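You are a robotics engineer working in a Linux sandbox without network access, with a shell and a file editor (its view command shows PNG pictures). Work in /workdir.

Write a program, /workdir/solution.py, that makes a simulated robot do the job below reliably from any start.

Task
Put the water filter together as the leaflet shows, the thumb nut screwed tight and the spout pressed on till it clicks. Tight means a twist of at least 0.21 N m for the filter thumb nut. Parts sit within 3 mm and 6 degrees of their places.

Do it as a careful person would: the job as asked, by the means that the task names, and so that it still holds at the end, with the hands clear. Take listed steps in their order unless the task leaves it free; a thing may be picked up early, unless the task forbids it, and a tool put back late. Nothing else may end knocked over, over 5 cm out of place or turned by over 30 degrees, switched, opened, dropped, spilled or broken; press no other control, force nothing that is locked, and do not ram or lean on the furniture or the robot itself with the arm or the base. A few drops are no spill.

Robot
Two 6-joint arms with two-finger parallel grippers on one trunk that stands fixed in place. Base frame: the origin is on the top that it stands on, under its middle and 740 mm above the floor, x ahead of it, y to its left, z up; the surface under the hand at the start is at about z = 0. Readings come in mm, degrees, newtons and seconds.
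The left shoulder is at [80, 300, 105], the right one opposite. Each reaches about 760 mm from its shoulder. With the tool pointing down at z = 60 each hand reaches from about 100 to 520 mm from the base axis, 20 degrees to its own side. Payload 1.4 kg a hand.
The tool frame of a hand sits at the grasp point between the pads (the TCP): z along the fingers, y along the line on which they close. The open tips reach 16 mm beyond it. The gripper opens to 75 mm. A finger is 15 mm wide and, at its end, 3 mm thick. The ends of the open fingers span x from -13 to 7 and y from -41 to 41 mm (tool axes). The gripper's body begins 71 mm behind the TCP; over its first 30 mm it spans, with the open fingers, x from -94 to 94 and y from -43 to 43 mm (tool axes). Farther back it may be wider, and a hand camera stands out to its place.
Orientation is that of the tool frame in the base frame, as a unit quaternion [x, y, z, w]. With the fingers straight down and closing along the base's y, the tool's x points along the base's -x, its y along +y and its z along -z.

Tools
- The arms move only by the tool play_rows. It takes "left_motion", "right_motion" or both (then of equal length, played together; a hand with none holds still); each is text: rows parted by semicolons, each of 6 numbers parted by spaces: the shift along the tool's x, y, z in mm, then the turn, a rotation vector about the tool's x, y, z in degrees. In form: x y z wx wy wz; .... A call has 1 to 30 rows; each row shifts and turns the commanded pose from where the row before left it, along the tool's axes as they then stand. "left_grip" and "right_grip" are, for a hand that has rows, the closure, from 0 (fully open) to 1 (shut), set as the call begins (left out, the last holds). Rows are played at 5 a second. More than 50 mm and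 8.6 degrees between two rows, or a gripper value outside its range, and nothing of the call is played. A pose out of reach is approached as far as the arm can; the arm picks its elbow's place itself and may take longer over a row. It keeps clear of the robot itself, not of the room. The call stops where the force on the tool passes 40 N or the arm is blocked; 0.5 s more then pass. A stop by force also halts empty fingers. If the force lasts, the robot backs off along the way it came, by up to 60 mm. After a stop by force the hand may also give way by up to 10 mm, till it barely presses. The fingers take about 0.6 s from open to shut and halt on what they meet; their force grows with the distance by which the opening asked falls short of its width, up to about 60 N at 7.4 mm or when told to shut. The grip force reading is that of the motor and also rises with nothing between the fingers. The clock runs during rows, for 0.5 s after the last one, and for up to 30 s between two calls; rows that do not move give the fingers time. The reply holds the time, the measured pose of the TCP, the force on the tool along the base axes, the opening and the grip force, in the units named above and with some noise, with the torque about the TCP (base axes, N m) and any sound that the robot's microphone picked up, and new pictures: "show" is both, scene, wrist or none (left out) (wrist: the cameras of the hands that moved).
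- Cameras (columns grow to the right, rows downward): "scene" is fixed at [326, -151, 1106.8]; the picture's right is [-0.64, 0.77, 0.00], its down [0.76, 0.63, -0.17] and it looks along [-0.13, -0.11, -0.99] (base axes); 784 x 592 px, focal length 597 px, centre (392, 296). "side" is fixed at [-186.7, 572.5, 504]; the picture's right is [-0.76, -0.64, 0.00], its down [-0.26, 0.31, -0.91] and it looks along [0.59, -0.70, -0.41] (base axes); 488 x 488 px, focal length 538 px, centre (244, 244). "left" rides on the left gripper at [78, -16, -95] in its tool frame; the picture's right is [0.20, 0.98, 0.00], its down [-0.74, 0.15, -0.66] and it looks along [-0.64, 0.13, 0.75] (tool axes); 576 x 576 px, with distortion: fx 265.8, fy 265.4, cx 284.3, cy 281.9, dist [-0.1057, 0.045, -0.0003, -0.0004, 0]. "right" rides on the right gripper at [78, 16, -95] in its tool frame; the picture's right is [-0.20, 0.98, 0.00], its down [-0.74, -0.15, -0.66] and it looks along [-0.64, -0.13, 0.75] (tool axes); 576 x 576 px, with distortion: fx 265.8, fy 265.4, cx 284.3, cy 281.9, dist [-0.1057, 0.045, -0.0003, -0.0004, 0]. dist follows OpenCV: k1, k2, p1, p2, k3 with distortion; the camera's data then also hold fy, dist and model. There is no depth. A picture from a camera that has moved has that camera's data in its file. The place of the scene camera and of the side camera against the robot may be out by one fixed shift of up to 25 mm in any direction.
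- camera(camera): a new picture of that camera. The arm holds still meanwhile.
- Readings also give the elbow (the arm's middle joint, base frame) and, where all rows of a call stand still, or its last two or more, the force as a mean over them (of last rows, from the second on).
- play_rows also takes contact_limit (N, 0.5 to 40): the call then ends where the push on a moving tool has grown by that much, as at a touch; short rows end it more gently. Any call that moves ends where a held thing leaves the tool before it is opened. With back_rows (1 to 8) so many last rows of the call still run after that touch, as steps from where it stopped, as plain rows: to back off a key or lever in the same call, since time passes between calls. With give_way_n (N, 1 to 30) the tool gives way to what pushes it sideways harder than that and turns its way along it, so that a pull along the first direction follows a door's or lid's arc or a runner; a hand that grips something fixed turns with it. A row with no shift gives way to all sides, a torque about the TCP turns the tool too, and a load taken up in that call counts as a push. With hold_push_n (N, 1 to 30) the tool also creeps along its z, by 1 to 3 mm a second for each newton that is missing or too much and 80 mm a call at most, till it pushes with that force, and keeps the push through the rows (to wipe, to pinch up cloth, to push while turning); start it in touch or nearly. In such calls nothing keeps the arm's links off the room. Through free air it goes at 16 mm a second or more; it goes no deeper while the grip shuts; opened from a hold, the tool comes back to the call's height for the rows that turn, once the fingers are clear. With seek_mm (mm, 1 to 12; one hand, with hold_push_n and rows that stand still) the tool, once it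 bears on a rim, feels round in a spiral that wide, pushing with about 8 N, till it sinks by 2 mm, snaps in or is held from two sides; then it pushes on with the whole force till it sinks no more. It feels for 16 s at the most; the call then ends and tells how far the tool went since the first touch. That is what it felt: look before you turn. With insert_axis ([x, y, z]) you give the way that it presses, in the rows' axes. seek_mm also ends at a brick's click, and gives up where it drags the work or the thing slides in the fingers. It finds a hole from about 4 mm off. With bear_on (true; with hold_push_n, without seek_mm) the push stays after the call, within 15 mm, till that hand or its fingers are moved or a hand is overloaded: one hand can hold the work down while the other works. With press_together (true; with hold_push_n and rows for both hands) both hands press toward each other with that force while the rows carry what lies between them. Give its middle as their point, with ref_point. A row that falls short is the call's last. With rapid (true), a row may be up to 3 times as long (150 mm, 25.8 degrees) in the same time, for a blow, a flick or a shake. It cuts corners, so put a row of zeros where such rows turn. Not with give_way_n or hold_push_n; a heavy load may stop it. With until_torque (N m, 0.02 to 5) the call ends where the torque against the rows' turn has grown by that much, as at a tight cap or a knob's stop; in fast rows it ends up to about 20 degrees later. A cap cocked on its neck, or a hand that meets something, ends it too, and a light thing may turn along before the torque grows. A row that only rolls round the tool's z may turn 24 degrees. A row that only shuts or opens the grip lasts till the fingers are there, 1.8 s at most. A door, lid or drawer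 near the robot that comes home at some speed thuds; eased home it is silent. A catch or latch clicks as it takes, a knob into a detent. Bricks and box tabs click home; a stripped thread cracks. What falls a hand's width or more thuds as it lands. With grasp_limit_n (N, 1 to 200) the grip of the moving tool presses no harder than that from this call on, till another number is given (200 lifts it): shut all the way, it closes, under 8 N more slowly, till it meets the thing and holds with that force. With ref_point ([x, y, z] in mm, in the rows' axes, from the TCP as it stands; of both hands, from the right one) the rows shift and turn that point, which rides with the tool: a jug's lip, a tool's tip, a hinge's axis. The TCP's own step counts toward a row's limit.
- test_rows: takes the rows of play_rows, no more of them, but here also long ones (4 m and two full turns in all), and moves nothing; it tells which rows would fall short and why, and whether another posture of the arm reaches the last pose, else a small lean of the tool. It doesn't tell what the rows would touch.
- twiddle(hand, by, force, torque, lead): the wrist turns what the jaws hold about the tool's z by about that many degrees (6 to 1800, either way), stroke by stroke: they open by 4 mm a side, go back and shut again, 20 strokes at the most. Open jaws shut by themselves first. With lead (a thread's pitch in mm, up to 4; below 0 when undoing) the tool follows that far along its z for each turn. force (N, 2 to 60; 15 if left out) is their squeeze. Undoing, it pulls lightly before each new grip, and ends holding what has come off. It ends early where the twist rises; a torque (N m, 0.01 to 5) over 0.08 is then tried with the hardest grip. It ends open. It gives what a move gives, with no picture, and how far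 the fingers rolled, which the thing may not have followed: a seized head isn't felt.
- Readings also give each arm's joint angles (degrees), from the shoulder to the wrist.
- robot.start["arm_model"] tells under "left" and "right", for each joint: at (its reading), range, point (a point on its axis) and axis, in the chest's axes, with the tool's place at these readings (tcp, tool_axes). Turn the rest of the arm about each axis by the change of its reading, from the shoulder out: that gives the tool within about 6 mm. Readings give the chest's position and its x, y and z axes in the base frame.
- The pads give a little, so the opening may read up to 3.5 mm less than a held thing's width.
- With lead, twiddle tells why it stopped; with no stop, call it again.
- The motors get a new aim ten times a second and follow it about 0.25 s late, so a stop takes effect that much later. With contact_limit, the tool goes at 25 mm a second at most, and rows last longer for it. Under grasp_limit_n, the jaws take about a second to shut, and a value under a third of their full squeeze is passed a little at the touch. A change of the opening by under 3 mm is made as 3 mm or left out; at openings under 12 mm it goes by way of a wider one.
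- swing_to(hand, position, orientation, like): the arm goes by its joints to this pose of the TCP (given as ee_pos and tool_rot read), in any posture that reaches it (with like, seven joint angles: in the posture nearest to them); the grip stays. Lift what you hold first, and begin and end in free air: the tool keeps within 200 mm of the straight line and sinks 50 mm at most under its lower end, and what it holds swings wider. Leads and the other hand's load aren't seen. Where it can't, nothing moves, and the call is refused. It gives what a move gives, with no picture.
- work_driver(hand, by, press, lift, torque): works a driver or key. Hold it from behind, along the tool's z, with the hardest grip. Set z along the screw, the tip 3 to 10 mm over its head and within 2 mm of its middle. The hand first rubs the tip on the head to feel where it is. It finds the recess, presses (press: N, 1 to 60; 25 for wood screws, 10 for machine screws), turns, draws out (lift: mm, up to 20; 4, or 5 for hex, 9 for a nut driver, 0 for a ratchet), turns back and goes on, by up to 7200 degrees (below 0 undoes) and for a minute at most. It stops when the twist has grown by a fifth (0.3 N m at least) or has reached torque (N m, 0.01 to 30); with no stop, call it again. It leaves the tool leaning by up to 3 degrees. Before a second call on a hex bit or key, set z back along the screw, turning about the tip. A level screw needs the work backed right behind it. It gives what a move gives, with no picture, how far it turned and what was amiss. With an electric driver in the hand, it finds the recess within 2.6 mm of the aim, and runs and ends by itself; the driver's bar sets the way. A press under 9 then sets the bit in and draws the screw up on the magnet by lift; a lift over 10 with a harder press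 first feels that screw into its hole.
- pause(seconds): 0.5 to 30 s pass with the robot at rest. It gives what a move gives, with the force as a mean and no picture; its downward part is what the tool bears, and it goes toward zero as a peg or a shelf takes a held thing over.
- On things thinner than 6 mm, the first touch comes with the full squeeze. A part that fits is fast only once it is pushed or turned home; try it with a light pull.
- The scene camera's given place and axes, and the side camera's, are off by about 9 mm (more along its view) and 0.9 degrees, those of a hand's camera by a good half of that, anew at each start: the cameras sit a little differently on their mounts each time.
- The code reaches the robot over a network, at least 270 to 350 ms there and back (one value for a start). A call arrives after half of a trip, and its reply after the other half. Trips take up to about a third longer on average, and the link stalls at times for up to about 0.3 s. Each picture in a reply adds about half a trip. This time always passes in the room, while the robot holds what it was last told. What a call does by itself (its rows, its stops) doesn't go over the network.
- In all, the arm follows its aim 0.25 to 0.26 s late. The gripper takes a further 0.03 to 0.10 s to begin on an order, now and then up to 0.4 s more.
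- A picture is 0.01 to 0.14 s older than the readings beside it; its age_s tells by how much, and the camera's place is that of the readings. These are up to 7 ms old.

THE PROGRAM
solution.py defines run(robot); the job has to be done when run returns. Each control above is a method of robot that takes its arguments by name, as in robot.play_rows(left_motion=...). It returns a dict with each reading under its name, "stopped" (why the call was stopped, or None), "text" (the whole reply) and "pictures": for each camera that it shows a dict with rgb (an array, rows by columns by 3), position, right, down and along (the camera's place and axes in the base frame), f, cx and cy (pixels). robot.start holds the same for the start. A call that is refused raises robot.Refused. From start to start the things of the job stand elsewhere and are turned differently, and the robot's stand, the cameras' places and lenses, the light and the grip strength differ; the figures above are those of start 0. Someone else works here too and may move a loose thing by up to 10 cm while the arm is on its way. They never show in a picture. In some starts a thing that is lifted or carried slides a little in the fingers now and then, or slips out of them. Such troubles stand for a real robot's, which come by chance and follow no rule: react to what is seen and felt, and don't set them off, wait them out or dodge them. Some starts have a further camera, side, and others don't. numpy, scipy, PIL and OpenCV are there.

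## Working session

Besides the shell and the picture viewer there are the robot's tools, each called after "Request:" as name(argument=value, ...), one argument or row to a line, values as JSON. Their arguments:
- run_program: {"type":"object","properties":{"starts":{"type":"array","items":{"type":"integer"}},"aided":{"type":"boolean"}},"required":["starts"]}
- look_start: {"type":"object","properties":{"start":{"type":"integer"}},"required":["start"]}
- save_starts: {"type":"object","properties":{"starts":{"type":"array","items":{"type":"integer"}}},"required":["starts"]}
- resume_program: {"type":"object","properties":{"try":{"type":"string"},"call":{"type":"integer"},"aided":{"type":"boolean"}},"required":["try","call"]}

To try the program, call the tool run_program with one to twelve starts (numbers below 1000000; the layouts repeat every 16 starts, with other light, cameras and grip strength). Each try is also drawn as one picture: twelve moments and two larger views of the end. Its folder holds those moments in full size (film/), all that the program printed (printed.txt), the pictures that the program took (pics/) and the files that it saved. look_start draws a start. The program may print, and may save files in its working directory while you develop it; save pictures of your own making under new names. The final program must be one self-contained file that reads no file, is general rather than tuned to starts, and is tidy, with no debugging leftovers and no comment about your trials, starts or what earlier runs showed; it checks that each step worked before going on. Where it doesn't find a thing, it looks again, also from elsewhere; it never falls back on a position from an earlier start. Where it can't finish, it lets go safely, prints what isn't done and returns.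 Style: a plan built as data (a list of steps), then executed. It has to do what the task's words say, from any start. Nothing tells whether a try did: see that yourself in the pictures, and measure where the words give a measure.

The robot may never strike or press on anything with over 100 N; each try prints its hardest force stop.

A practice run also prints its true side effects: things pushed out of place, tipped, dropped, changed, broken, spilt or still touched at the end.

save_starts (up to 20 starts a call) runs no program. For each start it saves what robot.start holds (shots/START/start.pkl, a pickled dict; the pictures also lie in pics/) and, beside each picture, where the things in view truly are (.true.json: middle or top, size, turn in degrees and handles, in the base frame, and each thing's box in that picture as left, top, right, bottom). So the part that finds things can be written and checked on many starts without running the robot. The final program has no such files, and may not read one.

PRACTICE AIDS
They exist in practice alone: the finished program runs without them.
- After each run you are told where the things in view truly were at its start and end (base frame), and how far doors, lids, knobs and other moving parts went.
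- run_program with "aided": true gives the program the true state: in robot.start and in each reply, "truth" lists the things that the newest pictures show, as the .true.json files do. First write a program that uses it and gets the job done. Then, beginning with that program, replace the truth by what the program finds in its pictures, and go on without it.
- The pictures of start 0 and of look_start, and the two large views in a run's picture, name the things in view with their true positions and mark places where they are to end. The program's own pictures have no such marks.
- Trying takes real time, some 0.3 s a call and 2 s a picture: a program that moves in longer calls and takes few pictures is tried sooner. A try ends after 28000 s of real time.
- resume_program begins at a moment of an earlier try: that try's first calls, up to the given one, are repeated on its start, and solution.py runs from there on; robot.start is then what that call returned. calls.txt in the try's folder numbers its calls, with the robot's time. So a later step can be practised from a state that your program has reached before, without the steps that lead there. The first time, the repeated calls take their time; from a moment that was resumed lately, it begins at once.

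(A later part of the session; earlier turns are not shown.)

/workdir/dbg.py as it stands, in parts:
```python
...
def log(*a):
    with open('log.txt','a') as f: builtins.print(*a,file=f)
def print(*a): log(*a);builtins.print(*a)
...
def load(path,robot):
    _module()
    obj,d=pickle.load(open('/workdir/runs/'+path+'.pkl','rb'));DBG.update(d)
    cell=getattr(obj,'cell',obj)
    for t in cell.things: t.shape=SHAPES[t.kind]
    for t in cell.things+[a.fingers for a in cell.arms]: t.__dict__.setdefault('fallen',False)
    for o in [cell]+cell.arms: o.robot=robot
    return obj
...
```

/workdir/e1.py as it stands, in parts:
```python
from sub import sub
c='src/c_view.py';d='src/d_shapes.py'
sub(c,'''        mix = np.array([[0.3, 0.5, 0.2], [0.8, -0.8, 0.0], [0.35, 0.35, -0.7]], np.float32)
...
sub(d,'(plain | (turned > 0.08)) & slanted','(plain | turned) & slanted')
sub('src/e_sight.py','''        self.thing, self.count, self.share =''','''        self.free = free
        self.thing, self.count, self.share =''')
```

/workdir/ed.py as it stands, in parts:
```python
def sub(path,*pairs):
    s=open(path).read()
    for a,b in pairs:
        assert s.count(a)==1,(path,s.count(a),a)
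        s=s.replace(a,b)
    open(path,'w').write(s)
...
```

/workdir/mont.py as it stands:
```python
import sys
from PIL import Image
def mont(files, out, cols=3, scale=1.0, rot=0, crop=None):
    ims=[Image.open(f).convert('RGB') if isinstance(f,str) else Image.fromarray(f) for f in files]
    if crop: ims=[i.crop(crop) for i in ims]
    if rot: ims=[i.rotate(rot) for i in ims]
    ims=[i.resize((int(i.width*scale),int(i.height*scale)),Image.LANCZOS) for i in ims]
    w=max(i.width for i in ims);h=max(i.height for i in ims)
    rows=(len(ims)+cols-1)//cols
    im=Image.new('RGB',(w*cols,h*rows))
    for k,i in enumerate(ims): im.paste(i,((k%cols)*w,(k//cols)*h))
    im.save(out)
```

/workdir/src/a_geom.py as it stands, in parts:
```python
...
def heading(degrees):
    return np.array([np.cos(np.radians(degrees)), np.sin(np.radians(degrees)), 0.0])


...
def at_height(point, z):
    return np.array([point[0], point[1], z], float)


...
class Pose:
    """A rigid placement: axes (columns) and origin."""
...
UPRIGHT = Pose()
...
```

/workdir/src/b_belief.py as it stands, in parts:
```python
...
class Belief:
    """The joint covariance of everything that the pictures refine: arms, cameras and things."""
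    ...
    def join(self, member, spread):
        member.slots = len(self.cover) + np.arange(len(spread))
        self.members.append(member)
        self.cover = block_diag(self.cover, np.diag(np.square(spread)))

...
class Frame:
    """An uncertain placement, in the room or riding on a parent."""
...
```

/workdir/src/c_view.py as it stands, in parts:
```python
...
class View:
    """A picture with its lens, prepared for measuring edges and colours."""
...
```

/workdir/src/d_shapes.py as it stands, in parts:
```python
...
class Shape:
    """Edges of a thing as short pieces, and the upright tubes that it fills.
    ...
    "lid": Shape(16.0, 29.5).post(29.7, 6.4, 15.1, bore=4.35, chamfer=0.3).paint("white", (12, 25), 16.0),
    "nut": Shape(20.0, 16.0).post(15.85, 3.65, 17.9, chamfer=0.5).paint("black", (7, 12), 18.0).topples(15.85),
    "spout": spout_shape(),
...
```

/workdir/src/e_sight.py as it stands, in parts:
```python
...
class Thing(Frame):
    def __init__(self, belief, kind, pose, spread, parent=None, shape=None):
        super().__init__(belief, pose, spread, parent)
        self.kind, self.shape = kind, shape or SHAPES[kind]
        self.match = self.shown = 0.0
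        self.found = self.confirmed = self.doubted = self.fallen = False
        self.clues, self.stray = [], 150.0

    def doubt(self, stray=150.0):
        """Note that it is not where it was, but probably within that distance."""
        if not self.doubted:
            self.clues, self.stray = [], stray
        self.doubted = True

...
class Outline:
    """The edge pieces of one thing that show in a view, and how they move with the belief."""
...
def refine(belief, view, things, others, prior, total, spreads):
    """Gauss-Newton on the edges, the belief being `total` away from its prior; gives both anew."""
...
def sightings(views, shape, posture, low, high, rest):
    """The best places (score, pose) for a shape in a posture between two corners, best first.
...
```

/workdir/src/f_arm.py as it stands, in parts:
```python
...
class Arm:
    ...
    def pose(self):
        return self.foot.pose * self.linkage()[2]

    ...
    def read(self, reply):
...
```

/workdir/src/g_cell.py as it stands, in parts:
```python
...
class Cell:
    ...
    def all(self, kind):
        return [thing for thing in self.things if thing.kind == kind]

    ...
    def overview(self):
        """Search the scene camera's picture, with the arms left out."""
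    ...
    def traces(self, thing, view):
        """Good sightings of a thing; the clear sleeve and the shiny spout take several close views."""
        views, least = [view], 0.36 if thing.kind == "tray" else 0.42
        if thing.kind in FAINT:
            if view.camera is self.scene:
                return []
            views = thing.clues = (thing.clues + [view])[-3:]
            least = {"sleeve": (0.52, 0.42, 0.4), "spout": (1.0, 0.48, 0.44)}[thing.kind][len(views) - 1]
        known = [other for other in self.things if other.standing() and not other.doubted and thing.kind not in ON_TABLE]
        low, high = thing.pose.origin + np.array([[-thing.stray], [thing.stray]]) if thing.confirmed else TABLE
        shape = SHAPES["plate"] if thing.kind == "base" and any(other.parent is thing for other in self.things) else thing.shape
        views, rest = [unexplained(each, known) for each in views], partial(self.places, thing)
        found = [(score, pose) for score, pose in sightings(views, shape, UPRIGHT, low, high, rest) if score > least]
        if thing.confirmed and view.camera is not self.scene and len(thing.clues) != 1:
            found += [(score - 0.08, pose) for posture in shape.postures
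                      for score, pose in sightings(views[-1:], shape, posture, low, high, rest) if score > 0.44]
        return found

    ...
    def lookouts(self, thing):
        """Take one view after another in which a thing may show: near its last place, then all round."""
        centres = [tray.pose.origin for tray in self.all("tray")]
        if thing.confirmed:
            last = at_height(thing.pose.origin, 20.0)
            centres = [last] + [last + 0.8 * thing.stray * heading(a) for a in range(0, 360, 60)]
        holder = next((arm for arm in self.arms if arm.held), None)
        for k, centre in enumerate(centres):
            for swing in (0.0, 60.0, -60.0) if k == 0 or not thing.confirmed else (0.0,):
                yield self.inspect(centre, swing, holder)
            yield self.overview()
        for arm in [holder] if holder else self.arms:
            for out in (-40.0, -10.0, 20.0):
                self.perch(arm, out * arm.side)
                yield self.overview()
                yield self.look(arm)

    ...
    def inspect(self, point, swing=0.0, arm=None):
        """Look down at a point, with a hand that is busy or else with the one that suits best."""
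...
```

View /workdir/v/a.png

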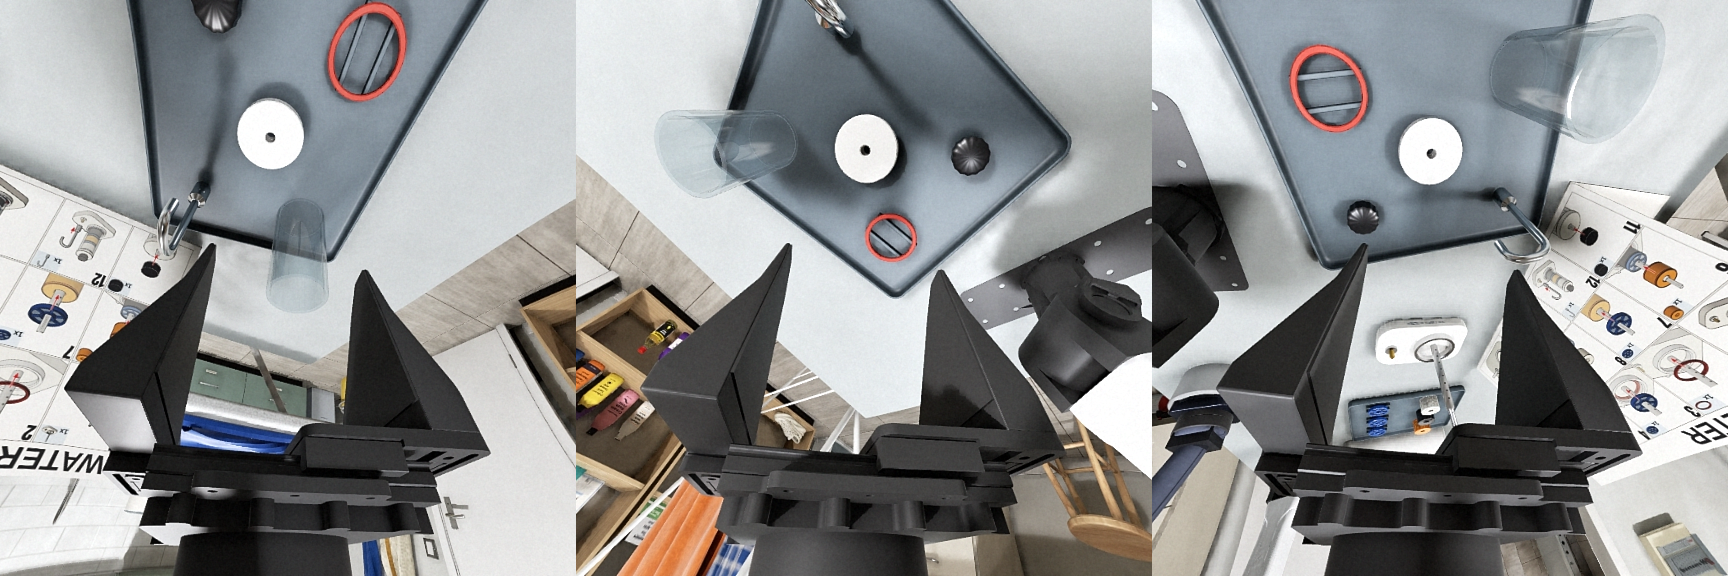

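```bash
cd /workdir && cat dbg.py xf.py mk.sh; for s in 10 11 12 13 14 15 2 4 6 9; do echo -n "$s: "; grep -B1 -E '^ +nut (True|False)' runs/029_start$s/log.txt | grep -oiE ' nu[0-9]+' | tr -d '\n'; echo; done
```

```text
# ---- development harness
import pickle, os, time
np.set_printoptions(suppress=True, linewidth=220, precision=1)
KIND={'filter base':'base','seal ring':'ring','strainer disc':'disc','filter sleeve':'sleeve','filter lid':'lid','filter thumb nut':'nut','filter spout':'spout','cartridge tray':'tray','housing tray':'tray'}
DBG=dict(n=0,truth=[],calls=0)
import builtins
def log(*a):
    with open('log.txt','a') as f: builtins.print(*a,file=f)
def print(*a): log(*a);builtins.print(*a)
def truth_pose(t):
    R=turn(EZ,t['yaw']);o=at_height(t['centre'],t['foot_top_z'][0])
    if t['name']=='filter base': o=o-R@[19.8,0,0]
    if t['name']=='filter spout': o=o-R@[17.7,0,0]
    return Pose(R,o)
def truth_of(thing):
    c=[t for t in DBG['truth'] if KIND.get(t['name'],t['name'])==thing.kind and 'foot_top_z' in t]
    return min(c,key=lambda t:np.linalg.norm(truth_pose(t).origin-thing.pose.origin)) if c else None
class Spy:
    def __init__(self,robot): DBG['truth']=robot.start.get('truth') or []; pickle.dump(dict(robot.start),open('start.pkl','wb')); self.r=robot; self.start=robot.start; self.Refused=robot.Refused
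    def __getattr__(self,k):
        if k.startswith('__') or k=='r': raise AttributeError(k)
        f=getattr(self.r,k)
        def g(**kw):
            rep=f(**kw);DBG['calls']+=1
            if rep.get('truth'):
                new=rep['truth'];names=[t['name'] for t in new]
                DBG['truth']=new+[t for t in DBG['truth'] if t['name'] not in names or ('disc' in t['name'] and names.count(t['name'])<3 and min(np.linalg.norm(np.subtract(t['centre'],u['centre'])) for u in new if 'disc' in u['name'])>3 )]
            odd=[str(v)[:150] for kk,v in rep.items() if k!='test_rows' and v and ('reach' in kk or 'sound' in kk or 'heard' in kk or kk=='stopped')]
            if odd: (log if 'torque grew' in odd[0] or odd==['snap'] else print)('  !',DBG['calls'],k,odd)
            DBG['last']=rep
            return rep
        return g
    def __getstate__(self): return {'x':1}
    def __setstate__(self,s): pass
def snap(cell,view,tag):
    im=(255*(view.rgb/255)**0.75).astype(np.uint8);im=cv2.resize(im,None,fx=2,fy=2,interpolation=cv2.INTER_CUBIC)
    for l in outlines(view,cell.things,cell.things):
        o,w=view.nearest_edges(l.pixels,l.along,l.normals,1,l.thing.shape.gains)
        for p,g in zip(l.pixels,(w>.3)&(np.abs(o)<1)): cv2.circle(im,(int((p[0]+.25)*16),int((p[1]+.25)*16)),8,(0,255,0) if g else (255,0,255),-1,cv2.LINE_AA,3)
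    if view.camera is not cell.scene: im=im[::-1,::-1]
    cv2.imwrite('o%03d_%s.jpg'%(DBG['n'],tag),im[...,::-1],[1,88]);DBG['n']+=1
_look=Cell.look
def look(self,arm,*a,**k):
    b=arm.pose;v=_look(self,arm,*a,**k)
    log('   look',DBG['n'],'c%d'%DBG['calls'],arm.name[0],'jump',arm.pose.minus(b),' '.join('%s%.0f'%(t.kind[:2] if t.found else t.kind[:2].upper(),t.match*10) for t in self.things if t.shown>.25))
    pickle.dump((dict(rgb=v.rgb,f=v.focal[0],fy=v.focal[1],cx=v.centre[0]+.5,cy=v.centre[1]+.5,dist=v.radial),v.eye.axes,v.eye.origin,v.open>.5,[(t.kind,t.pose.axes,t.pose.origin,t.found) for t in self.things],DBG['truth']),open('v%03d.pkl'%DBG['n'],'wb'))
    snap(self,v,arm.name[0]);return v
Cell.look=look
def report(cell,rel=None):
    out=[]
    for t in cell.things:
        tt=truth_of(t)
        if tt: out.append('%s%s'%(t.kind[:3],t.pose.origin-truth_pose(tt).origin))
    log('   est-true',' '.join(out))
def _module():
    import sys,types
    m=types.ModuleType('sol');m.__dict__.update({k:v for k,v in globals().items() if not k.startswith('__')});sys.modules['sol']=m
    for k,v in list(globals().items()):
        if isinstance(v,type) and v.__module__=='<run_path>': v.__module__='sol'
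def save(obj,name):
    _module()
    pickle.dump((obj,dict(DBG,last=None)),open(name+'.pkl','wb'));log('saved',name,'at call',DBG['calls'])
def load(path,robot):
    _module()
    obj,d=pickle.load(open('/workdir/runs/'+path+'.pkl','rb'));DBG.update(d)
    cell=getattr(obj,'cell',obj)
    for t in cell.things: t.shape=SHAPES[t.kind]
    for t in cell.things+[a.fingers for a in cell.arms]: t.__dict__.setdefault('fallen',False)
    for o in [cell]+cell.arms: o.robot=robot
    return obj
def note(*a): log('  ',*a)
def note_offset(job,arm,tag=''):
    t=arm.held;b=job.base;cell=job.cell
    J=t.jacobian()[:3]-levered(b.jacobian(),t.pose.origin-b.pose.origin)[:3]
    R=turn(EZ,arm.q[0]).T
    log('   to',tag,'c%d'%DBG['calls'],np.round(R@(t.pose.origin-b.pose.origin),1),'sd',np.sqrt(np.diag(R@J@cell.belief.cover@J.T@R.T)),'tilt',R[:2,:2]@np.degrees(t.pose.axes[:2,2]),'F',R@arm.force)
_send=Arm.send
def send(self,commands,*a,**k):
    ok=_send(self,commands,*a,**k)
    with open('joints.pkl','ab') as f: pickle.dump((self.name,DBG['calls'],ok,np.array(commands[-1]),self.q.copy(),self.force,self.torque),f)
    return ok
Arm.send=send


LOAD,FROM,UPTO=None,0,16
def run(robot):
    robot=Spy(robot)
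    job=load(LOAD,robot) if LOAD else Job(Cell(robot))
    t0=time.process_time()
    for k in range(FROM,UPTO):
        log('== step',k,PLAN[k][0],'call',DBG['calls'],'t %.0f'%(DBG.get('last') or {}).get('time',0),'cpu %.0f'%(time.process_time()-t0))
        try:
            carry_out(job,*PLAN[k])
        except (Trouble,robot.Refused) as e:
            print('STOPPED',k,repr(e)); save(job,'fail')
            with suppress(Trouble,robot.Refused): job.leave_off()
            return
        if k==0: report(job.cell)
        save(job,'p%d'%k)
    print('DONE t %.0f'%DBG['last']['time'])
#!/bin/bash
cd /workdir && cat src/*.py dbg.py $1 > solution.py && python3 -c "import ast;ast.parse(open('solution.py').read())"
10:  nu9 nu9 nu9 nu8 nu9 nu8 nu9 nu9 nu8 nu8 nu8 nu9 nu8 nu8 nu8
11:  nu9 nu9 nu9 nu9 nu9 nu10 nu9 nu9 nu9 nu9 nu9 nu9 nu9 nu9 nu9 nu8 nu8 nu8
12:  nu9 nu9 nu9 nu10 nu9 nu9 nu9 nu9 nu9 nu10 nu9 nu9 nu9 nu8 nu9 nu8 nu8 nu9
13:  nu8 nu9 nu8 nu9 nu9 nu9 nu9 nu9 nu9 nu8 nu8 nu7 nu8 nu7 nu7 nu7
14:  nu8 nu9 nu9 nu9 nu9 nu8 nu9 nu9 nu9 nu9 nu9 nu9 nu10 nu9 nu9 nu9 nu8 nu8 nu8 nu7
15:  nu8 nu9 nu9 nu8 nu8 nu7 nu8 nu8 nu7 nu7 nu7 nu7 nu7 nu8 nu7 nu7 nu8 nu8 nu8 nu7 nu7
2:  nu9 nu9 nu9 nu9 nu9 nu9 nu9 nu8 nu9 nu8 nu9 nu9 nu8 nu9 nu8 nu9 nu9
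4:  nu8 nu9 nu8 nu9 nu9 nu9 nu9 nu9 nu9 nu9 nu8 nu9 nu9 nu9 nu8 nu9 nu9 nu8 nu8 nu8
6:  nu9 nu9 nu9 nu9 nu9 nu10 nu9 nu9 nu9 nu9 nu9 nu9 nu8 nu9 nu8 nu8 nu8
9:  nu9 nu9 nu8 nu9 nu10 nu9 nu9 nu9 nu9 nu9 nu9 nu9 nu10 nu9 nu9 nu9 nu9 nu8
```

```bash
cd /workdir && cat off.py; cat t22.py; ls runs/029_start10 | head -30; du -sh runs; df -h . | tail -1
```

```text
# offline access to the dev build:  from off import *
import runpy,glob,sys
_src=''.join(open(f).read() for f in sorted(glob.glob('/workdir/src/*.py')))+open('/workdir/dbg.py').read()
_n=__name__;__name__='<run_path>';exec(_src);__name__=_n;del print
from mont import mont
from off import *
rng=np.random.default_rng(0)
def tint(view,line,thing):
    # blueness just inside the outline less just outside
    c=view.project(view.eye.inverse()(thing.pose(58*EZ)))
    n=line.normals*np.sign(np.sum((c-line.pixels)*line.normals,1))[:,None]
    def b(d):
        p=sum(sample(view.smooth,line.pixels[:,None]+np.array(d)[:,None]*n[:,None]+k*line.along[:,None]).mean(1) for k in(-.7,0,.7))/3+8
        return np.log(p[:,2]/p[:,0])
    return b([4,6,8,10])-b([-4,-6,-8,-10])
R=[]
for f in sorted(glob.glob('runs/02[689]_*/v*.pkl')):
    try: pic,ax,o,op,things,truth=pickle.load(open(f,'rb'))
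    except Exception: continue
    s=[Pose(a,p) for k,a,p,_ in things if k=='sleeve']
    if not s or s[0].origin[2]>10 or np.linalg.norm(s[0].origin-o)>420: continue
    v=None
    for d in (0,25,50):
        b=Belief();cam=Frame(b,Pose(ax,o),[1.5,1.5,1.5,.2,.2,.2])
        if v is None: v=View(pic,cam);v.open=op.astype(np.float32)
        v.camera=cam;v.eye=cam.pose
        oth=[Thing(b,k,Pose(a,p),np.zeros(6)) for k,a,p,_ in things if k in('lid','spout','nut','base')]
        t=Thing(b,'sleeve',s[0].nudged(np.r_[d*heading(rng.uniform(0,360)),0,0,0]),lying(1.))
        absorb(b,v,[t],oth)
        if t.shown<.6: break
        l=Outline(v,t,oth);x=tint(v,l,t)
        R.append((d,t.match,np.median(x),np.mean(np.clip(x,-.05,.05)),t.found,f))
pickle.dump(R,open('t22.pkl','wb'))
np.set_printoptions(precision=3)
for d in (0,25,50):
    a=np.array([r[1:5] for r in R if r[0]==d],float);print(d,len(a),a[:,3].mean());print(np.percentile(a[:,:3],[0,2,10,50,90,98,100],axis=0).T)
calls.txt
film.png
joints.pkl
log.txt
o000_r.jpg
o001_r.jpg
o002_r.jpg
o003_r.jpg
o004_r.jpg
o005_r.jpg
o006_r.jpg
o007_r.jpg
o008_l.jpg
o009_r.jpg
o010_r.jpg
o011_r.jpg
o012_r.jpg
o013_r.jpg
o014_r.jpg
o015_r.jpg
o016_r.jpg
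o017_r.jpg
o018_r.jpg
o019_r.jpg
o020_r.jpg
o021_r.jpg
o022_r.jpg
o023_r.jpg
o024_r.jpg
o025_r.jpg
4.2G	runs
/dev/vda        252G  6.0G   76G   8% /
```

```bash
cd /workdir && cat > t30.py <<'EOF'
from off import *
R=[]
for f in sorted(glob.glob(sys.argv[1]))[::int(sys.argv[2])]:
    try: pic,ax,o,op,things,truth=pickle.load(open(f,'rb'))
    except Exception: continue
    b=Belief();cam=Frame(b,Pose(ax,o),[.5,.5,.5,.1,.1,.1])
    v=View(pic,cam);v.open=op.astype(np.float32)
    T=[Thing(b,k,Pose(a,p),np.array([.3,.3,.3,.1,.1,.1])) for k,a,p,_ in things]
    refine(b,v,[t for t,x in zip(T,things) if x[3] and t.kind!='ribs'],T,b.cover.copy(),np.zeros(len(b.cover)),(1.,.8))
    for t,x in zip(T,things):
        if x[3] and t.kind!='ribs':
            l=Outline(v,t,T)
            if l.count>=16 and l.share>.25: R.append((t.kind,t.match,l.count,l.share,t.pose.origin[2],f))
pickle.dump(R,open(sys.argv[3],'wb'))
EOF
export OMP_NUM_THREADS=1; (python3 t30.py 'runs/029_start1*/v*.pkl' 1 t30a.pkl & python3 t30.py 'runs/029_start[2469]/v*.pkl' 1 t30b.pkl; wait); python3 - <<'EOF'
import pickle,numpy as np
R=pickle.load(open('/workdir/t30a.pkl','rb'))+pickle.load(open('/workdir/t30b.pkl','rb'))
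np.set_printoptions(precision=2,suppress=True)
for k in sorted({r[0] for r in R}):
  for hi in (0,1):
    a=np.array([r[1:5] for r in R if r[0]==k and (r[4]>20)==hi])
    if not len(a): continue
    least=.46 if k=='sleeve' else .55
    bad=a[:,0]<least+np.maximum(5/a[:,1]-.15,0)
    print(k[:8].ljust(8),hi,len(a),'fail %.3f'%bad.mean(),'fail&shown %.3f'%(bad&(a[:,2]>.6)).mean(),'plain %.3f'%(a[:,0]<least).mean(),np.percentile(a[:,0],[1,10,50]),np.percentile(a[:,1],[1,10,50]))
EOF
```

```text
base     0 226 fail 0.009 fail&shown 0.004 plain 0.009 [0.56 0.66 0.75] [ 60.5 100.  147.5]
carbon c 0 68 fail 0.029 fail&shown 0.000 plain 0.000 [0.62 0.75 0.85] [22.36 37.   59.  ]
carbon c 1 26 fail 0.038 fail&shown 0.000 plain 0.038 [0.55 0.62 0.9 ] [34.  34.  39.5]
disc     0 201 fail 0.000 fail&shown 0.000 plain 0.000 [0.78 0.87 0.97] [17. 20. 40.]
disc     1 79 fail 0.000 fail&shown 0.000 plain 0.000 [0.73 0.9  1.  ] [19.78 20.   28.  ]
lid      0 58 fail 0.000 fail&shown 0.000 plain 0.000 [0.8  0.84 0.95] [54.14 58.4  65.  ]
lid      1 122 fail 0.000 fail&shown 0.000 plain 0.000 [0.64 0.71 0.85] [19.  29.1 36. ]
mineral  0 143 fail 0.000 fail&shown 0.000 plain 0.000 [0.75 0.81 0.95] [17.42 37.2  59.  ]
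mineral  1 28 fail 0.036 fail&shown 0.000 plain 0.000 [0.63 0.7  0.83] [16.  23.8 35. ]
nut      0 53 fail 0.057 fail&shown 0.057 plain 0.019 [0.55 0.6  0.75] [16.52 19.   29.  ]
nut      1 110 fail 0.036 fail&shown 0.009 plain 0.000 [0.61 0.7  0.83] [16.  22.9 31. ]
resin ca 0 91 fail 0.000 fail&shown 0.000 plain 0.000 [0.87 0.89 0.95] [20.8 33.  59. ]
resin ca 1 27 fail 0.000 fail&shown 0.000 plain 0.000 [0.68 0.82 0.92] [34. 34. 38.]
ring     0 36 fail 0.000 fail&shown 0.000 plain 0.000 [0.79 0.91 0.98] [37.7 48.  66. ]
ring     1 22 fail 0.000 fail&shown 0.000 plain 0.000 [0.84 0.87 0.98] [40.  41.2 44. ]
sleeve   0 33 fail 0.000 fail&shown 0.000 plain 0.000 [0.53 0.62 0.76] [36.16 55.2  88.  ]
sleeve   1 68 fail 0.250 fail&shown 0.029 plain 0.132 [0.32 0.44 0.58] [24.34 26.   29.  ]
spout    0 104 fail 0.010 fail&shown 0.000 plain 0.010 [0.62 0.69 0.76] [20.06 30.6  66.  ]
spout    1 8 fail 0.125 fail&shown 0.000 plain 0.000 [0.59 0.66 0.75] [19.28 21.8  31.5 ]
tray     0 321 fail 0.006 fail&shown 0.006 plain 0.006 [0.59 0.79 0.91] [20. 24. 39.]
```

```bash
cd /workdir && python3 - <<'EOF'
import pickle,numpy as np,re
R=pickle.load(open('/workdir/t30a.pkl','rb'))+pickle.load(open('/workdir/t30b.pkl','rb'))
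D={r[5]:r for r in R if r[0]=='sleeve'}
for s in (10,11,12,13,14,15,2,4,6,9):
    t=open(f'runs/029_start{s}/log.txt').read();t=t[t.find('== step 8'):t.find('== step 9')]
    out=[]
    for l in t.split('\n'):
        m=re.match(r' +look (\d+).*?( sl\d+| SL\d+)',l)
        if m:
            r=D.get(f'runs/029_start{s}/v{int(m[1]):03d}.pkl');out.append(m[2]+('(%.2f n%d z%.0f)'%(r[1],r[2],r[4]) if r else ''))
        if 'seat' in l or 'scan' in l: out.append('|'+l.strip()[:15])
    print(s,''.join(out))
EOF
grep -A22 '== step 8' runs/030_start16/log.txt | cut -c1-170 | head -60
```

```text
10  sl6 sl6 SL4 SL5 SL5 SL5 sl6|seat True 0.59 
11  sl9 SL5 sl9(0.83 n89 z6) sl9(0.83 n69 z6) SL5 sl9(0.90 n89 z6) sl9(0.89 n69 z6) sl5(0.53 n88 z6) sl6(0.50 n60 z49) sl5(0.36 n60 z182) sl8(0.71 n60 z171) sl7(0.66 n60 z155) sl7(0.65 n66 z26)|seat True 0.69 
12  sl7 sl7 sl6 sl7 sl6 sl6 sl7|seat True 0.75 
13  sl7 sl6 SL5 sl7 sl7 SL5 sl8|seat True 0.77 
14  sl6 sl6 SL5 sl6 sl6 sl7 sl7|seat True 0.69 
15  sl8(0.74 n88 z6) sl6(0.61 n88 z6) sl7(0.59 n62 z46) sl6(0.45 n62 z182) sl7(0.57 n62 z170) sl6(0.51 n62 z155) sl7(0.67 n70 z26)|seat True 0.73 
2  sl9 sl7 sl6 sl7 sl7 sl8 sl7|seat True 0.69 
4  SL6 sl6 sl7 sl7 SL5 SL5 SL4 SL5 sl7|seat True 0.70 
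6  sl9 sl8 sl6 SL5 sl6 sl6 sl7|seat True 0.67 
9  sl8 sl7 sl7 sl7 sl6 sl7 sl6|seat True 0.64 
== step 8 fit the sleeve call 259 t 708 cpu 39
   choose sleeve [-16.6 -16.6 -16.6 -16.6   1.6   7.5   7.    6.5]
   look 77 c261 r jump [-0.6  0.4 -1.2 -0.1  0.2 -0.1] tr10 sl9
   look 78 c263 r jump [ 0.5 -0.5 -0.  -0.  -0.  -0.1] tr10 sl6
   at [ 0.2 -0.1 -1.2 -1.3  1.2 -0.2]
   gap 55.6
fit the sleeve: EMULATED SLIP
   spotted sleeve 0.54 [381.4 118.3   6. ] 0
   look 79 c275 l jump [ 0.6  0.6 -0.2  0.2 -0.1 -0. ] tr10 li9 nu9 sp8
   choose sleeve [-16.4 -16.4 -16.4 -16.4   1.6   7.5   7.    6.5]
   look 80 c279 r jump [ 0.   0.3  0.2  0.1  0.  -0. ] tr10 sl7
   look 81 c281 r jump [ 0.3 -0.4 -0.2 -0.1  0.  -0.1] tr10 sl6
   at [-0.1  0.3  1.2 -1.   1.1 -0.4]
   gap 55.2
   look 82 c285 r jump [ 0.4 -0.1  0.2  0.  -0.  -0. ] tr10 sl6
   slid? True 0.58 -> 0.48 [-3.1 -0.1 -5.7 -0.5  2.1  0.4]
   in hand [-2.4 -0.8  1.6  0.1 -2.  -0.5] [-0.   0.3]
   look 83 c287 r jump [-0.1 -0.3 -0.2 -0.1  0.  -0. ] tr9 ba9 tr9 mi9 re6 di9 sl6 sp9
   slid? True 0.56 -> 0.57 [-5.5 -0.1 -0.8 -0.8  3.4  0.5]
   to 172.0 c288 [ -2.5   0.8 169. ] sd [0.8 0.5 0.5] tilt [1.4 0.7] F [0.3 0.1 0.5]
   look 84 c289 r jump [ 0.3 -0.   0.2  0.  -0.1 -0.1] tr9 ba8 tr9 mi8 re7 di9 ca8 sl6 sp9
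   slid? True 0.57 -> 0.45 [ -6.2   0.  -10.3  -0.4   2.6   0.3]
   to settled c292 [ -1.4   0.5 169.1] sd [0.7 0.6 0.5] tilt [1.3 0.3] F [ 1.1 -0.2  0.2]
```

```bash
cd /workdir && cp -r src old/src_ctx8a && cat ed.py && python3 - <<'EOF'
exec(open('ed.py').read())
sub('src/d_shapes.py','"nut": Shape(20.0, 16.0).post','"nut": Shape(20.0, 16.0, least=0.48).post')
sub('src/e_sight.py','self.clues, self.stray = [], 150.0\n','self.clues, self.hints, self.stray = [], [], 150.0\n')
sub('src/e_sight.py','self.clues, self.stray = [], stray','self.clues, self.hints, self.stray = [], [], stray')
sub('src/g_cell.py','"spout": (1.0, 0.48, 0.44)','"spout": (1.0, 0.42, 0.37)')
sub('src/g_cell.py','''        found = [(score, pose) for score, pose in sightings(views, shape, UPRIGHT, low, high, rest) if score > least]
''','''        upright = sightings(views, shape, UPRIGHT, low, high, rest)
        found, thing.hints = [(score, pose) for score, pose in upright if score > least], thing.hints + upright[:1]
''')
sub('src/g_cell.py','''        """Take one view after another in which a thing may show: near its last place, then all round."""
        centres = [tray.pose.origin for tray in self.all("tray")]
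        if thing.confirmed:
            last = at_height(thing.pose.origin, 20.0)
            centres = [last] + [last + 0.8 * thing.stray * heading(a) for a in range(0, 360, 60)]
        holder = next((arm for arm in self.arms if arm.held), None)
        for k, centre in enumerate(centres):
            for swing in (0.0, 60.0, -60.0) if k == 0 or not thing.confirmed else (0.0,):
                yield self.inspect(centre, swing, holder)
            yield self.overview()
''','''        """Take one view after another in which a thing may show: where it was or seemed to be, then all round."""
        holder = next((arm for arm in self.arms if arm.held), None)

        def likeliest():
            return [at_height(max(thing.hints, key=lambda hint: hint[0])[1].origin, 30.0)] if thing.hints else []

        def tour(centres, swings):
            for centre in centres:
                for swing in swings:
                    yield self.inspect(centre, swing, holder)
                yield self.overview()

        if thing.confirmed:
            last = at_height(thing.pose.origin, 20.0)
            yield from tour([last], (0.0, 60.0, -60.0))
            yield from tour([last + 0.8 * thing.stray * heading(a) for a in range(0, 360, 60)], (0.0,))
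        yield from tour(likeliest(), (45.0, -45.0, 0.0))
        yield from tour([tray.pose([x, y, 20.0]) for tray in self.all("tray") for x in (-50.0, 50.0) for y in (-60.0, 60.0)], (40.0, -40.0))
''')
EOF
sed -n '/def lookouts/,/def hunt/p' src/g_cell.py; cat mock2.py | head -150
```

```text
def sub(path,*pairs):
    s=open(path).read()
    for a,b in pairs:
        assert s.count(a)==1,(path,s.count(a),a)
        s=s.replace(a,b)
    open(path,'w').write(s)
def cut(path,start,end,new):
    s=open(path).read()
    assert s.count(start)==1,(path,s.count(start),start)
    i=s.index(start);j=s.index(end,i+1) if end else len(s)
    open(path,'w').write(s[:i]+new+s[j:])
    def lookouts(self, thing):
        """Take one view after another in which a thing may show: near its last place, then all round."""
        centres = [tray.pose.origin for tray in self.all("tray")]
        if thing.confirmed:
            last = at_height(thing.pose.origin, 20.0)
            centres = [last] + [last + 0.8 * thing.stray * heading(a) for a in range(0, 360, 60)]
        holder = next((arm for arm in self.arms if arm.held), None)
        for k, centre in enumerate(centres):
            for swing in (0.0, 60.0, -60.0) if k == 0 or not thing.confirmed else (0.0,):
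                yield self.inspect(centre, swing, holder)
            yield self.overview()
        for arm in [holder] if holder else self.arms:
            for out in (-40.0, -10.0, 20.0):
                self.perch(arm, out * arm.side)
                yield self.overview()
                yield self.look(arm)

    def hunt(self, thing):
s=open('mock.py').read().replace("if t.kind!='tray': t.put(Pose(t.pose.axes,t.pose.origin+np.r_[R.rng.normal(size=2)*15,0]),lying(1))",
"""if t.kind!='tray':
                p=t.middle()+np.r_[R.rng.normal(size=2)*15,0];P=Pose(righted(t.pose.axes),at_height(p,6*(t.kind!='base')+7*(t.kind in ON_RIBS)))
                if t.shape.postures and R.rng.random()<.7: P=Pose(turn(EZ,R.rng.uniform(0,360)),at_height(p,18))*t.shape.postures[0]
                t.put(P,lying(1));t.fallen=P.toppled() or t.fallen and t.kind in ON_RIBS""")
exec(s)Traceback (most recent call last):
  File "<stdin>", line 2, in <module>
  File "<string>", line 3, in sub
ValueError: too many values to unpack (expected 2)
```

```bash
cd /workdir && python3 - <<'EOF'
exec(open('ed.py').read())
sub('src/d_shapes.py',('"nut": Shape(20.0, 16.0).post','"nut": Shape(20.0, 16.0, least=0.48).post'))
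sub('src/e_sight.py',('self.clues, self.stray = [], 150.0\n','self.clues, self.hints, self.stray = [], [], 150.0\n'),
 ('self.clues, self.stray = [], stray','self.clues, self.hints, self.stray = [], [], stray'))
sub('src/g_cell.py',('"spout": (1.0, 0.48, 0.44)','"spout": (1.0, 0.42, 0.37)'),
('''        found = [(score, pose) for score, pose in sightings(views, shape, UPRIGHT, low, high, rest) if score > least]
''','''        upright = sightings(views, shape, UPRIGHT, low, high, rest)
        found, thing.hints = [(score, pose) for score, pose in upright if score > least], thing.hints + upright[:1]
'''),
('''        """Take one view after another in which a thing may show: near its last place, then all round."""
        centres = [tray.pose.origin for tray in self.all("tray")]
        if thing.confirmed:
            last = at_height(thing.pose.origin, 20.0)
            centres = [last] + [last + 0.8 * thing.stray * heading(a) for a in range(0, 360, 60)]
        holder = next((arm for arm in self.arms if arm.held), None)
        for k, centre in enumerate(centres):
            for swing in (0.0, 60.0, -60.0) if k == 0 or not thing.confirmed else (0.0,):
                yield self.inspect(centre, swing, holder)
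            yield self.overview()
''','''        """Take one view after another in which a thing may show: where it was or seemed to be, then all round."""
        holder = next((arm for arm in self.arms if arm.held), None)

        def tour(centres, swings):
            for centre in centres:
                for swing in swings:
                    yield self.inspect(at_height(centre, 20.0), swing, holder)
                yield self.overview()

        if thing.confirmed:
            yield from tour([thing.pose.origin], (0.0, 60.0, -60.0))
            yield from tour([thing.pose.origin + 0.8 * thing.stray * heading(a) for a in range(0, 360, 60)], (0.0,))
        yield from tour([pose.origin for _, pose in sorted(thing.hints, key=lambda hint: -hint[0])[:1]], (45.0, -45.0, 0.0))
        yield from tour([tray.pose([x, y, 0.0]) for tray in self.all("tray") for x in (-50.0, 50.0) for y in (-60.0, 60.0)], (40.0, -40.0))
'''))
EOF
cat mock.py; cat src/f_arm.py
```

```text
# logic-only mock: python3 mock.py RUN/pN FROM faultrate seeds...
exec(open("/workdir/off.py").read().replace("from mont import mont",""))
import traceback,os
os.chdir('/tmp');log=lambda *a:None
class Refused(Exception): pass
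PIC=pickle.load(open('/workdir/shots/0/start.pkl','rb'))['pictures']
class Fake:
    Refused=Refused
    def bind(s,job,rate,seed):
        s.job,s.rate,s.rng,s.n,s.turned=job,rate,np.random.default_rng(seed),0,0.
        s.st={a.name:dict(cmd=Kinematics.forward(a.command),q=a.q.copy(),gap=a.gap,arm=a) for a in job.cell.arms}
    def fault(s,k=1): return s.rng.random()<s.rate*k
    def camera(s,camera): return dict(pictures=PIC)
    def play_rows(s,**k):
        s.n+=1;rep=dict(stopped=None,pictures=dict(PIC),time=s.n)
        if s.n>3000: raise RuntimeError('endless')
        for n,t in s.st.items():
            a=t['arm'];F=np.zeros(3);T=np.array([0,0,.1])
            if n+'_motion' in k:
                rows=np.array([r.split() for r in k[n+'_motion'].split(';')],float);m=3 if k.get('rapid') else 1
                if len(rows)>30 or np.linalg.norm(rows[:,:3],axis=1).max()>50*m or np.linalg.norm(rows[:,3:],axis=1).max()>8.6*m or not np.isfinite(rows).all(): raise RuntimeError('refused %s'%rows)
                q0=t['q'].copy()
                for r in rows:
                    t['cmd']=t['cmd']*Pose(turn(r[3:],1),r[:3]);c=Kinematics.inverse(t['cmd']);b=Arm.BAND+Arm.BAND_PER_LOAD*abs(Kinematics.loads(c))
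                    if Kinematics.margin(c)<-1 and c[2]>30 or c[2]<16: print('  beyond limit',np.round(c))
                    t['q']=np.clip(t['q'],c-b,c+b)
                t['q']+=s.rng.normal(size=6)*.1*(abs(t['q']-q0)>.1)
                if n+'_grip' in k:
                    w=OPEN*(1-k[n+'_grip']);tip=a.pose(TIPS)
                    near=min((x for x in s.job.cell.things if x.kind in GRIPS),key=lambda x:min(np.linalg.norm(x.pose(h(TIPS))-tip) for h in GRIPS[x.kind].holds))
                    t['gap']=w if w>1 else (0 if s.fault() else GRIPS[near.kind].width-1)
                    if 'until_torque' in k:
                        s.turned+=130;near.local=Pose(near.local.axes,at_height(near.local.origin,max(159.3-s.turned/360*1.35,152)))
                if s.turned>1500 and abs(t['gap']-30)<.1 and 'until_torque' not in k: s.turned+=15;T[2]+=max(s.turned-2000,0)*.0037
                if a.held and s.fault(.3): t['gap']=0;rep['stopped']='held thing left'
                elif s.fault(.1): rep['stopped']='force'
                if a.held and a.held.kind=='spout' and len(rows)==4 and s.rng.random()<.3: rep['heard']='snap'
            p=Kinematics.forward(t['q'])
            rep.update({n+'_tool_rot':Rotation.from_matrix(p.axes).as_quat(),n+'_ee_pos':p.origin+a.stand,n+'_finger_gap':t['gap'],n+'_ft_force':F,n+'_torque':T})
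        if rep['stopped']:
            for t in s.st.values(): t['cmd']=Kinematics.forward(t['q'])
        return rep
def absorb(belief,view,things,others):
    for t in things:
        t.shown=float(view.shows(t.pose([[0,0,0],[0,0,t.shape.height]])).any() and not(t.fallen and t.doubted));t.found=bool(t.shown) and not R.fault(.5);t.match=.9*t.found
        if t.kind!='fingers' and isinstance(t.parent,Arm) and R.fault(.3): t.local=t.local.nudged(R.rng.normal(size=6)*[3,0,3,0,15,0])
def gather(self,view):
    for t in self.things:
        if t.doubted and R.rng.random()<.5:
            t.doubted=False
            if t.kind!='tray': t.put(Pose(t.pose.axes,t.pose.origin+np.r_[R.rng.normal(size=2)*15,0]),lying(1))
Cell.gather=gather;Cell.look=_look;Arm.send=_send
def note(*a):
    if os.environ.get('V'): print('  ',*a)
def note_offset(*a): pass
for seed in map(int,sys.argv[4:]):
    R=Fake();job=load(sys.argv[1],R);R.bind(job,float(sys.argv[3]),seed);t0=time.time()
    try:
        try:
            for k in range(int(sys.argv[2]),len(PLAN)): carry_out(job,*PLAN[k])
            print(seed,'DONE',R.n,'%.0fs'%(time.time()-t0))
        except Trouble as e:
            print(seed,'STOPPED',k,e)
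            with suppress(Trouble): job.leave_off()
    except Exception: print(seed,traceback.format_exc()[-900:])
# ---------------------------------------------------------------- arms

class Trouble(Exception):
    """A step cannot be done."""


class Mishap(Trouble):
    """A step went wrong in a way that a new attempt may put right."""


class Arm:
    """One arm: where its hand truly is, and how to lead its joints through their friction."""

    BAND = np.array([0.48, 0.38, 1.07, 1.2, 0.8, 0.8])
    BAND_PER_LOAD = np.array([0.0, 0.14, 0.0, 0.0, 1.6, 0.0])
    SAG = np.array([0.0, 0.07, 0.22, 0.28, 0.48, 0.0])
    LASH = np.array([0.18, 0.05, 0.03, 0.06, 0.2, 0.05])
    SLACK = np.array([0.07, 0.04, 0.04, 0.08, 0.1, 0.1])
    STIFFNESS = np.array([80.0, 80.0, 80.0, 30.0, 30.0, 30.0])

    def __init__(self, robot, belief, name):
        self.robot, self.belief, self.name = robot, belief, name
        self.side = 1 if name == "left" else -1
        self.stand = np.round(robot.start["chest position"]) + [60.0, 300.0 * self.side, 0.0]
        self.foot = Frame(belief, Pose(turn(EY, -0.6), self.stand), [8.0, 4.0, 2.0, 0.35, 0.7, 0.05])
        self.errors = np.array([np.zeros(6), self.SAG, self.LASH, np.zeros(6)])
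        belief.join(self, np.r_[0.6, 0.8, 1.2, 2.0, 1.8, 2.8, 0.4 * self.SAG, 0.5 * self.LASH, self.SLACK])
        self.bias, self.drag, self.lean = np.zeros((3, 6))
        self.doubt = np.diag(np.repeat([0.0, 0.3, 0.15], 6) ** 2)
        self.restart(robot.start, 0.2)
        mount = self.read_pose.inverse() * told_pose(robot.start["pictures"][name])
        self.camera = Frame(belief, mount, [4.5, 3.5, 5.0, 0.35, 0.35, 0.35], self)
        self.fingers = Thing(belief, "fingers", Pose(), np.zeros(6), self, finger_shape(OPEN, self.side))
        self.held, self.other, self.finger_looks, self.parked, self.heard = None, None, 0, False, ""

    # -- the true pose

    def shift(self, step):
        self.errors += step.reshape(4, 6)
        self.links = None

    def terms(self, q, lean):
        """What each row of `errors` is multiplied by: offset, sag, backlash and slack."""
        return np.array([np.ones(6), Kinematics.loads(q), -lean, np.ones(6)])

    def angles(self):
        return self.q + np.sum(self.errors * self.terms(self.q, self.lean), 0)

    def linkage(self):
        if self.links is None:
            self.links = Kinematics.linkage(self.angles())
        return self.links

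    @property
    def pose(self):
        return self.foot.pose * self.linkage()[2]

    def jacobian(self):
        points, axes, tool = self.linkage()
        turned = self.foot.pose.axes
        joints = np.vstack([turned @ np.radians(np.cross(axes, tool.origin - points)).T, turned @ axes.T])
        result = levered(self.foot.jacobian(), turned @ tool.origin)
        result[:, self.slots] = np.hstack([joints * term for term in self.terms(self.q, self.lean)])
        return result

    def aim(self, pose):
        """The motor angles at which the tool truly has this pose."""
        links = Kinematics.inverse(self.foot.pose.inverse() * pose)
        return links - np.sum(self.errors * self.terms(links, np.zeros(6)), 0)

    def reached(self, q):
        """The true pose of the tool at these motor angles."""
        return self.foot.pose * Kinematics.forward(q + np.sum(self.errors * self.terms(q, np.zeros(6)), 0))

    def trimmed(self, goal, point, tilt=0.8, yaw=6.0):
        """A pose close to the goal that asks no joint for a step too small to free it.

        `point` is the spot of the tool that matters most; `tilt` and `yaw` are the degrees
        that count as much as a third of a millimetre there.
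        """
        want, have = Kinematics.inverse(self.foot.pose.inverse() * goal), self.angles()
        points, axes, tool = Kinematics.linkage(want)
        effect = np.vstack([np.radians(np.cross(axes, tool(point) - points)).T * 3.0, axes.T / [[tilt], [tilt], [yaw]]])
        choices = []
        for moving in map(np.array, product((False, True), repeat=6)):
            miss = have - want
            miss[moving] = np.linalg.lstsq(effect[:, moving], -effect[:, ~moving] @ miss[~moving], rcond=None)[0]
            if np.all(np.abs(want + miss - have)[moving] > 0.3):
                choices.append((np.sum((effect @ miss) ** 2) + np.sum((0.15 * effect[:, moving]) ** 2), want + miss))
        return self.foot.pose * Kinematics.forward(min(choices, key=lambda choice: choice[0])[1])

    # -- driving

    def read(self, reply):
        self.reply = dict(reply, pictures=dict(reply.get("pictures") or {}))
        self.read_pose = Pose(Rotation.from_quat(reply[self.name + "_tool_rot"]).as_matrix(), reply[self.name + "_ee_pos"])
        self.gap = reply[self.name + "_finger_gap"]
        self.force = np.array(reply[self.name + "_ft_force"], float)
        self.torque = np.array(reply[self.name + "_torque"], float)
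        self.q = Kinematics.inverse(Pose(self.read_pose.axes, self.read_pose.origin - self.stand))
        self.links = None

    def moved(self, reply):
        """Take in the reply to a call that may have moved the arm."""
        before = self.q
        self.read(reply)
        self.heard += str(reply.get("heard", ""))
        travel = self.q - before
        self.lean = np.clip(self.lean + travel / 0.25, -1.0, 1.0)
        keep = np.exp(-np.abs(travel) / 6.0 - 0.03)
        self.errors[3] *= keep
        self.belief.loosen(self.slots[18:], self.SLACK * np.sqrt(1 - keep ** 2), keep)

    def send(self, commands, grip=None, **options):
        """Play a list of commanded joint angles as rows; tell whether all were played."""
        poses = [Kinematics.forward(q) for q in [self.command] + list(commands)]
        steps = [a.inverse() * b for a, b in zip(poses, poses[1:])]
        options[self.name + "_motion"] = "; ".join(
            " ".join("%.3f" % v for v in np.r_[step.origin, rotvec(step.axes)]) for step in steps)
        if grip is not None:
            options[self.name + "_grip"] = float(np.clip(1.0 - grip / OPEN, 0.0, 1.0))
        self.moved(self.robot.play_rows(**options))
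        moving, self.command = np.any(commands[-1] != self.command), np.array(commands[-1])
        stop = self.reply["stopped"] or next((value for key, value in self.reply.items() if "out of reach" in key), None)
        if stop:
            for arm in (self, self.other):
                arm.restart(self.reply, 0.6)
            if "until_torque" not in options and (moving or self.reply["stopped"]):
                raise Mishap("the %s arm was stopped (%s)" % (self.name, stop))
        return not stop

    def restart(self, reply, spread):
        """Take the commanded pose to be the measured one, give or take some degrees a joint."""
        self.read(reply)
        self.command, twists = self.q.copy(), Kinematics.twists(self.q)
        self.doubt[:6] = self.doubt[:, :6] = 0.0
        self.doubt[:6, :6] = twists @ twists.T * spread ** 2

    def band(self, q):
        """By how much a command has to lead each joint to move it against its friction."""
        return self.BAND + self.BAND_PER_LOAD * np.abs(Kinematics.loads(q)) + self.drag

    def learn(self, sense, stuck, travel):
        """Update the commanded pose, and the joints' bias and drag, from those last led in `sense`."""
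        self.doubt += np.diag(np.r_[np.zeros(6), 3.0, 10.0, 10.0, 10.0, 3.0, 3.0, np.ones(6)]) * 1e-4 * min(travel + 3.0, 25.0)
        rows = np.c_[np.linalg.inv(Kinematics.twists(self.q)), np.eye(6), np.diag(sense)][sense != 0.0]
        miss = (self.command - self.q - self.bias - sense * (self.band(self.q) + 0.15 * stuck))[sense != 0.0]
        scatter = rows @ self.doubt @ rows.T
        gain = self.doubt @ rows.T @ np.linalg.inv(scatter + np.diag(0.04 + 0.01 * miss ** 2 / (0.04 + np.diag(scatter))))
        twist, bias, drag = (gain @ miss).reshape(3, 6)
        self.doubt -= gain @ rows @ self.doubt
        self.command = Kinematics.inverse(Pose().nudged(-twist) * Kinematics.forward(self.command))
        self.bias, self.drag = self.bias + bias, np.clip(self.drag + drag, -0.6 * self.BAND, 1.5 * self.BAND)

    def follow(self, path, wait=0, rest=3, free=np.inf, **options):
        """Take the joints through a list of angles, leading each by its dead band.

        The bands are learnt from moves that end within `free` mm, and so have met nothing.
        """
        start = self.q.copy()
        commands, sense, run = [], np.zeros(6), np.zeros(6)
        last = start - self.errors[2] * self.lean
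        for q in path:
            moving = np.abs(q - last) > 0.08
            now = np.where(moving, np.sign(q - last), sense)
            run = np.where(now == sense, run, 0.0) + np.abs(q - last) * moving
            sense, last = now, np.where(moving, q, last)
            lead = np.where(sense, q + sense * (self.band(q) + self.errors[2]), start)
            commands.append(np.clip(lead + self.bias, Kinematics.LOW + 0.3, Kinematics.HIGH - 0.3))
        commands = [self.command] * wait + self.spaced(commands, 2.8 if options.get("rapid") else 1.0) + [commands[-1]] * rest
        whole, self.parked = True, False
        while whole and commands:
            count = len(commands) if len(commands) <= 30 else 26
            whole, commands = self.send(commands[:count], **options), commands[count:]
        if whole and np.linalg.norm(self.reached(path[-1])(TIPS) - self.pose(TIPS)) < free:
            self.learn(sense * (run > 0.2), np.abs(self.q - start) < 0.1, np.abs(self.q - start).max())
        return whole

    def spaced(self, commands, pace=1.0):
        """The same commands with further ones between them, so that no row is too long."""
        result, last = [], self.command
        for q in commands:
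            step = Kinematics.forward(q).minus(Kinematics.forward(last))
            count = int(max(np.linalg.norm(step[:3]) / 42.0, np.linalg.norm(step[3:]) / 7.5, np.abs(q - last).max() / 9.0) / pace) + 1
            result += [last + (q - last) * (k + 1) / count for k in range(count)]
            last = q
        return result

    def line(self, start, end, speed):
        """Joint angles along a straight line, a set for each row, slowing down toward the end."""
        step = end.minus(start)
        count = int(max(np.linalg.norm(step[:3]) / speed, np.linalg.norm(step[3:]) / 6.0)) + 1
        shares = [(k + 1) / count for k in range(count - 1)] + [1 - 0.35 / count, 1 - 0.1 / count, 1.0]
        return [self.aim(start.nudged(step * share)) for share in shares]

    def glide(self, pose, speed=20.0, **options):
        if Kinematics.margin(self.aim(pose)) < -3.0:
            raise Mishap("the %s arm does not reach far enough" % self.name)
        return self.follow(self.line(self.pose, pose, speed), **options)

    def settle(self, goal, point, within):
        """Bring a point of the tool to its place in a pose, correcting what a first move leaves over."""
        for _ in range(3):
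            self.glide(self.trimmed(goal, point), 8.0, free=8.0)
            if np.linalg.norm((self.pose(point) - goal(point)) / within) < 1.0:
                break

    def grip(self, width, rows=5, **options):
        return self.send([self.command] * rows, grip=width, **options)

    def bearing_down(self, q, force):
        """The motor angles that press the fingertips straight down with a force, against something at `q`."""
        points, axes, tool = Kinematics.linkage(q)
        levers = np.cross(axes, tool(TIPS) - points)[:, 2] / 1000.0
        return q - np.degrees(force * levers / self.STIFFNESS)

    def balls(self, pose):
        """The arm with its tool at a pose, as balls (x, y, z, radius) in the room."""
        joints = self.foot.pose(Kinematics.linkage(self.aim(pose))[0][[0, 2, 3]])
        links = np.vstack([np.linspace(joints[0], joints[1], 5), np.linspace(joints[1], joints[2], 6)])
        hand = hand_balls(self.gap, self.side)[::3]
        return np.vstack([np.c_[links, np.full(len(links), 50.0)], np.c_[pose(hand[:, :3]), hand[:, 3] + 10.0]])
```

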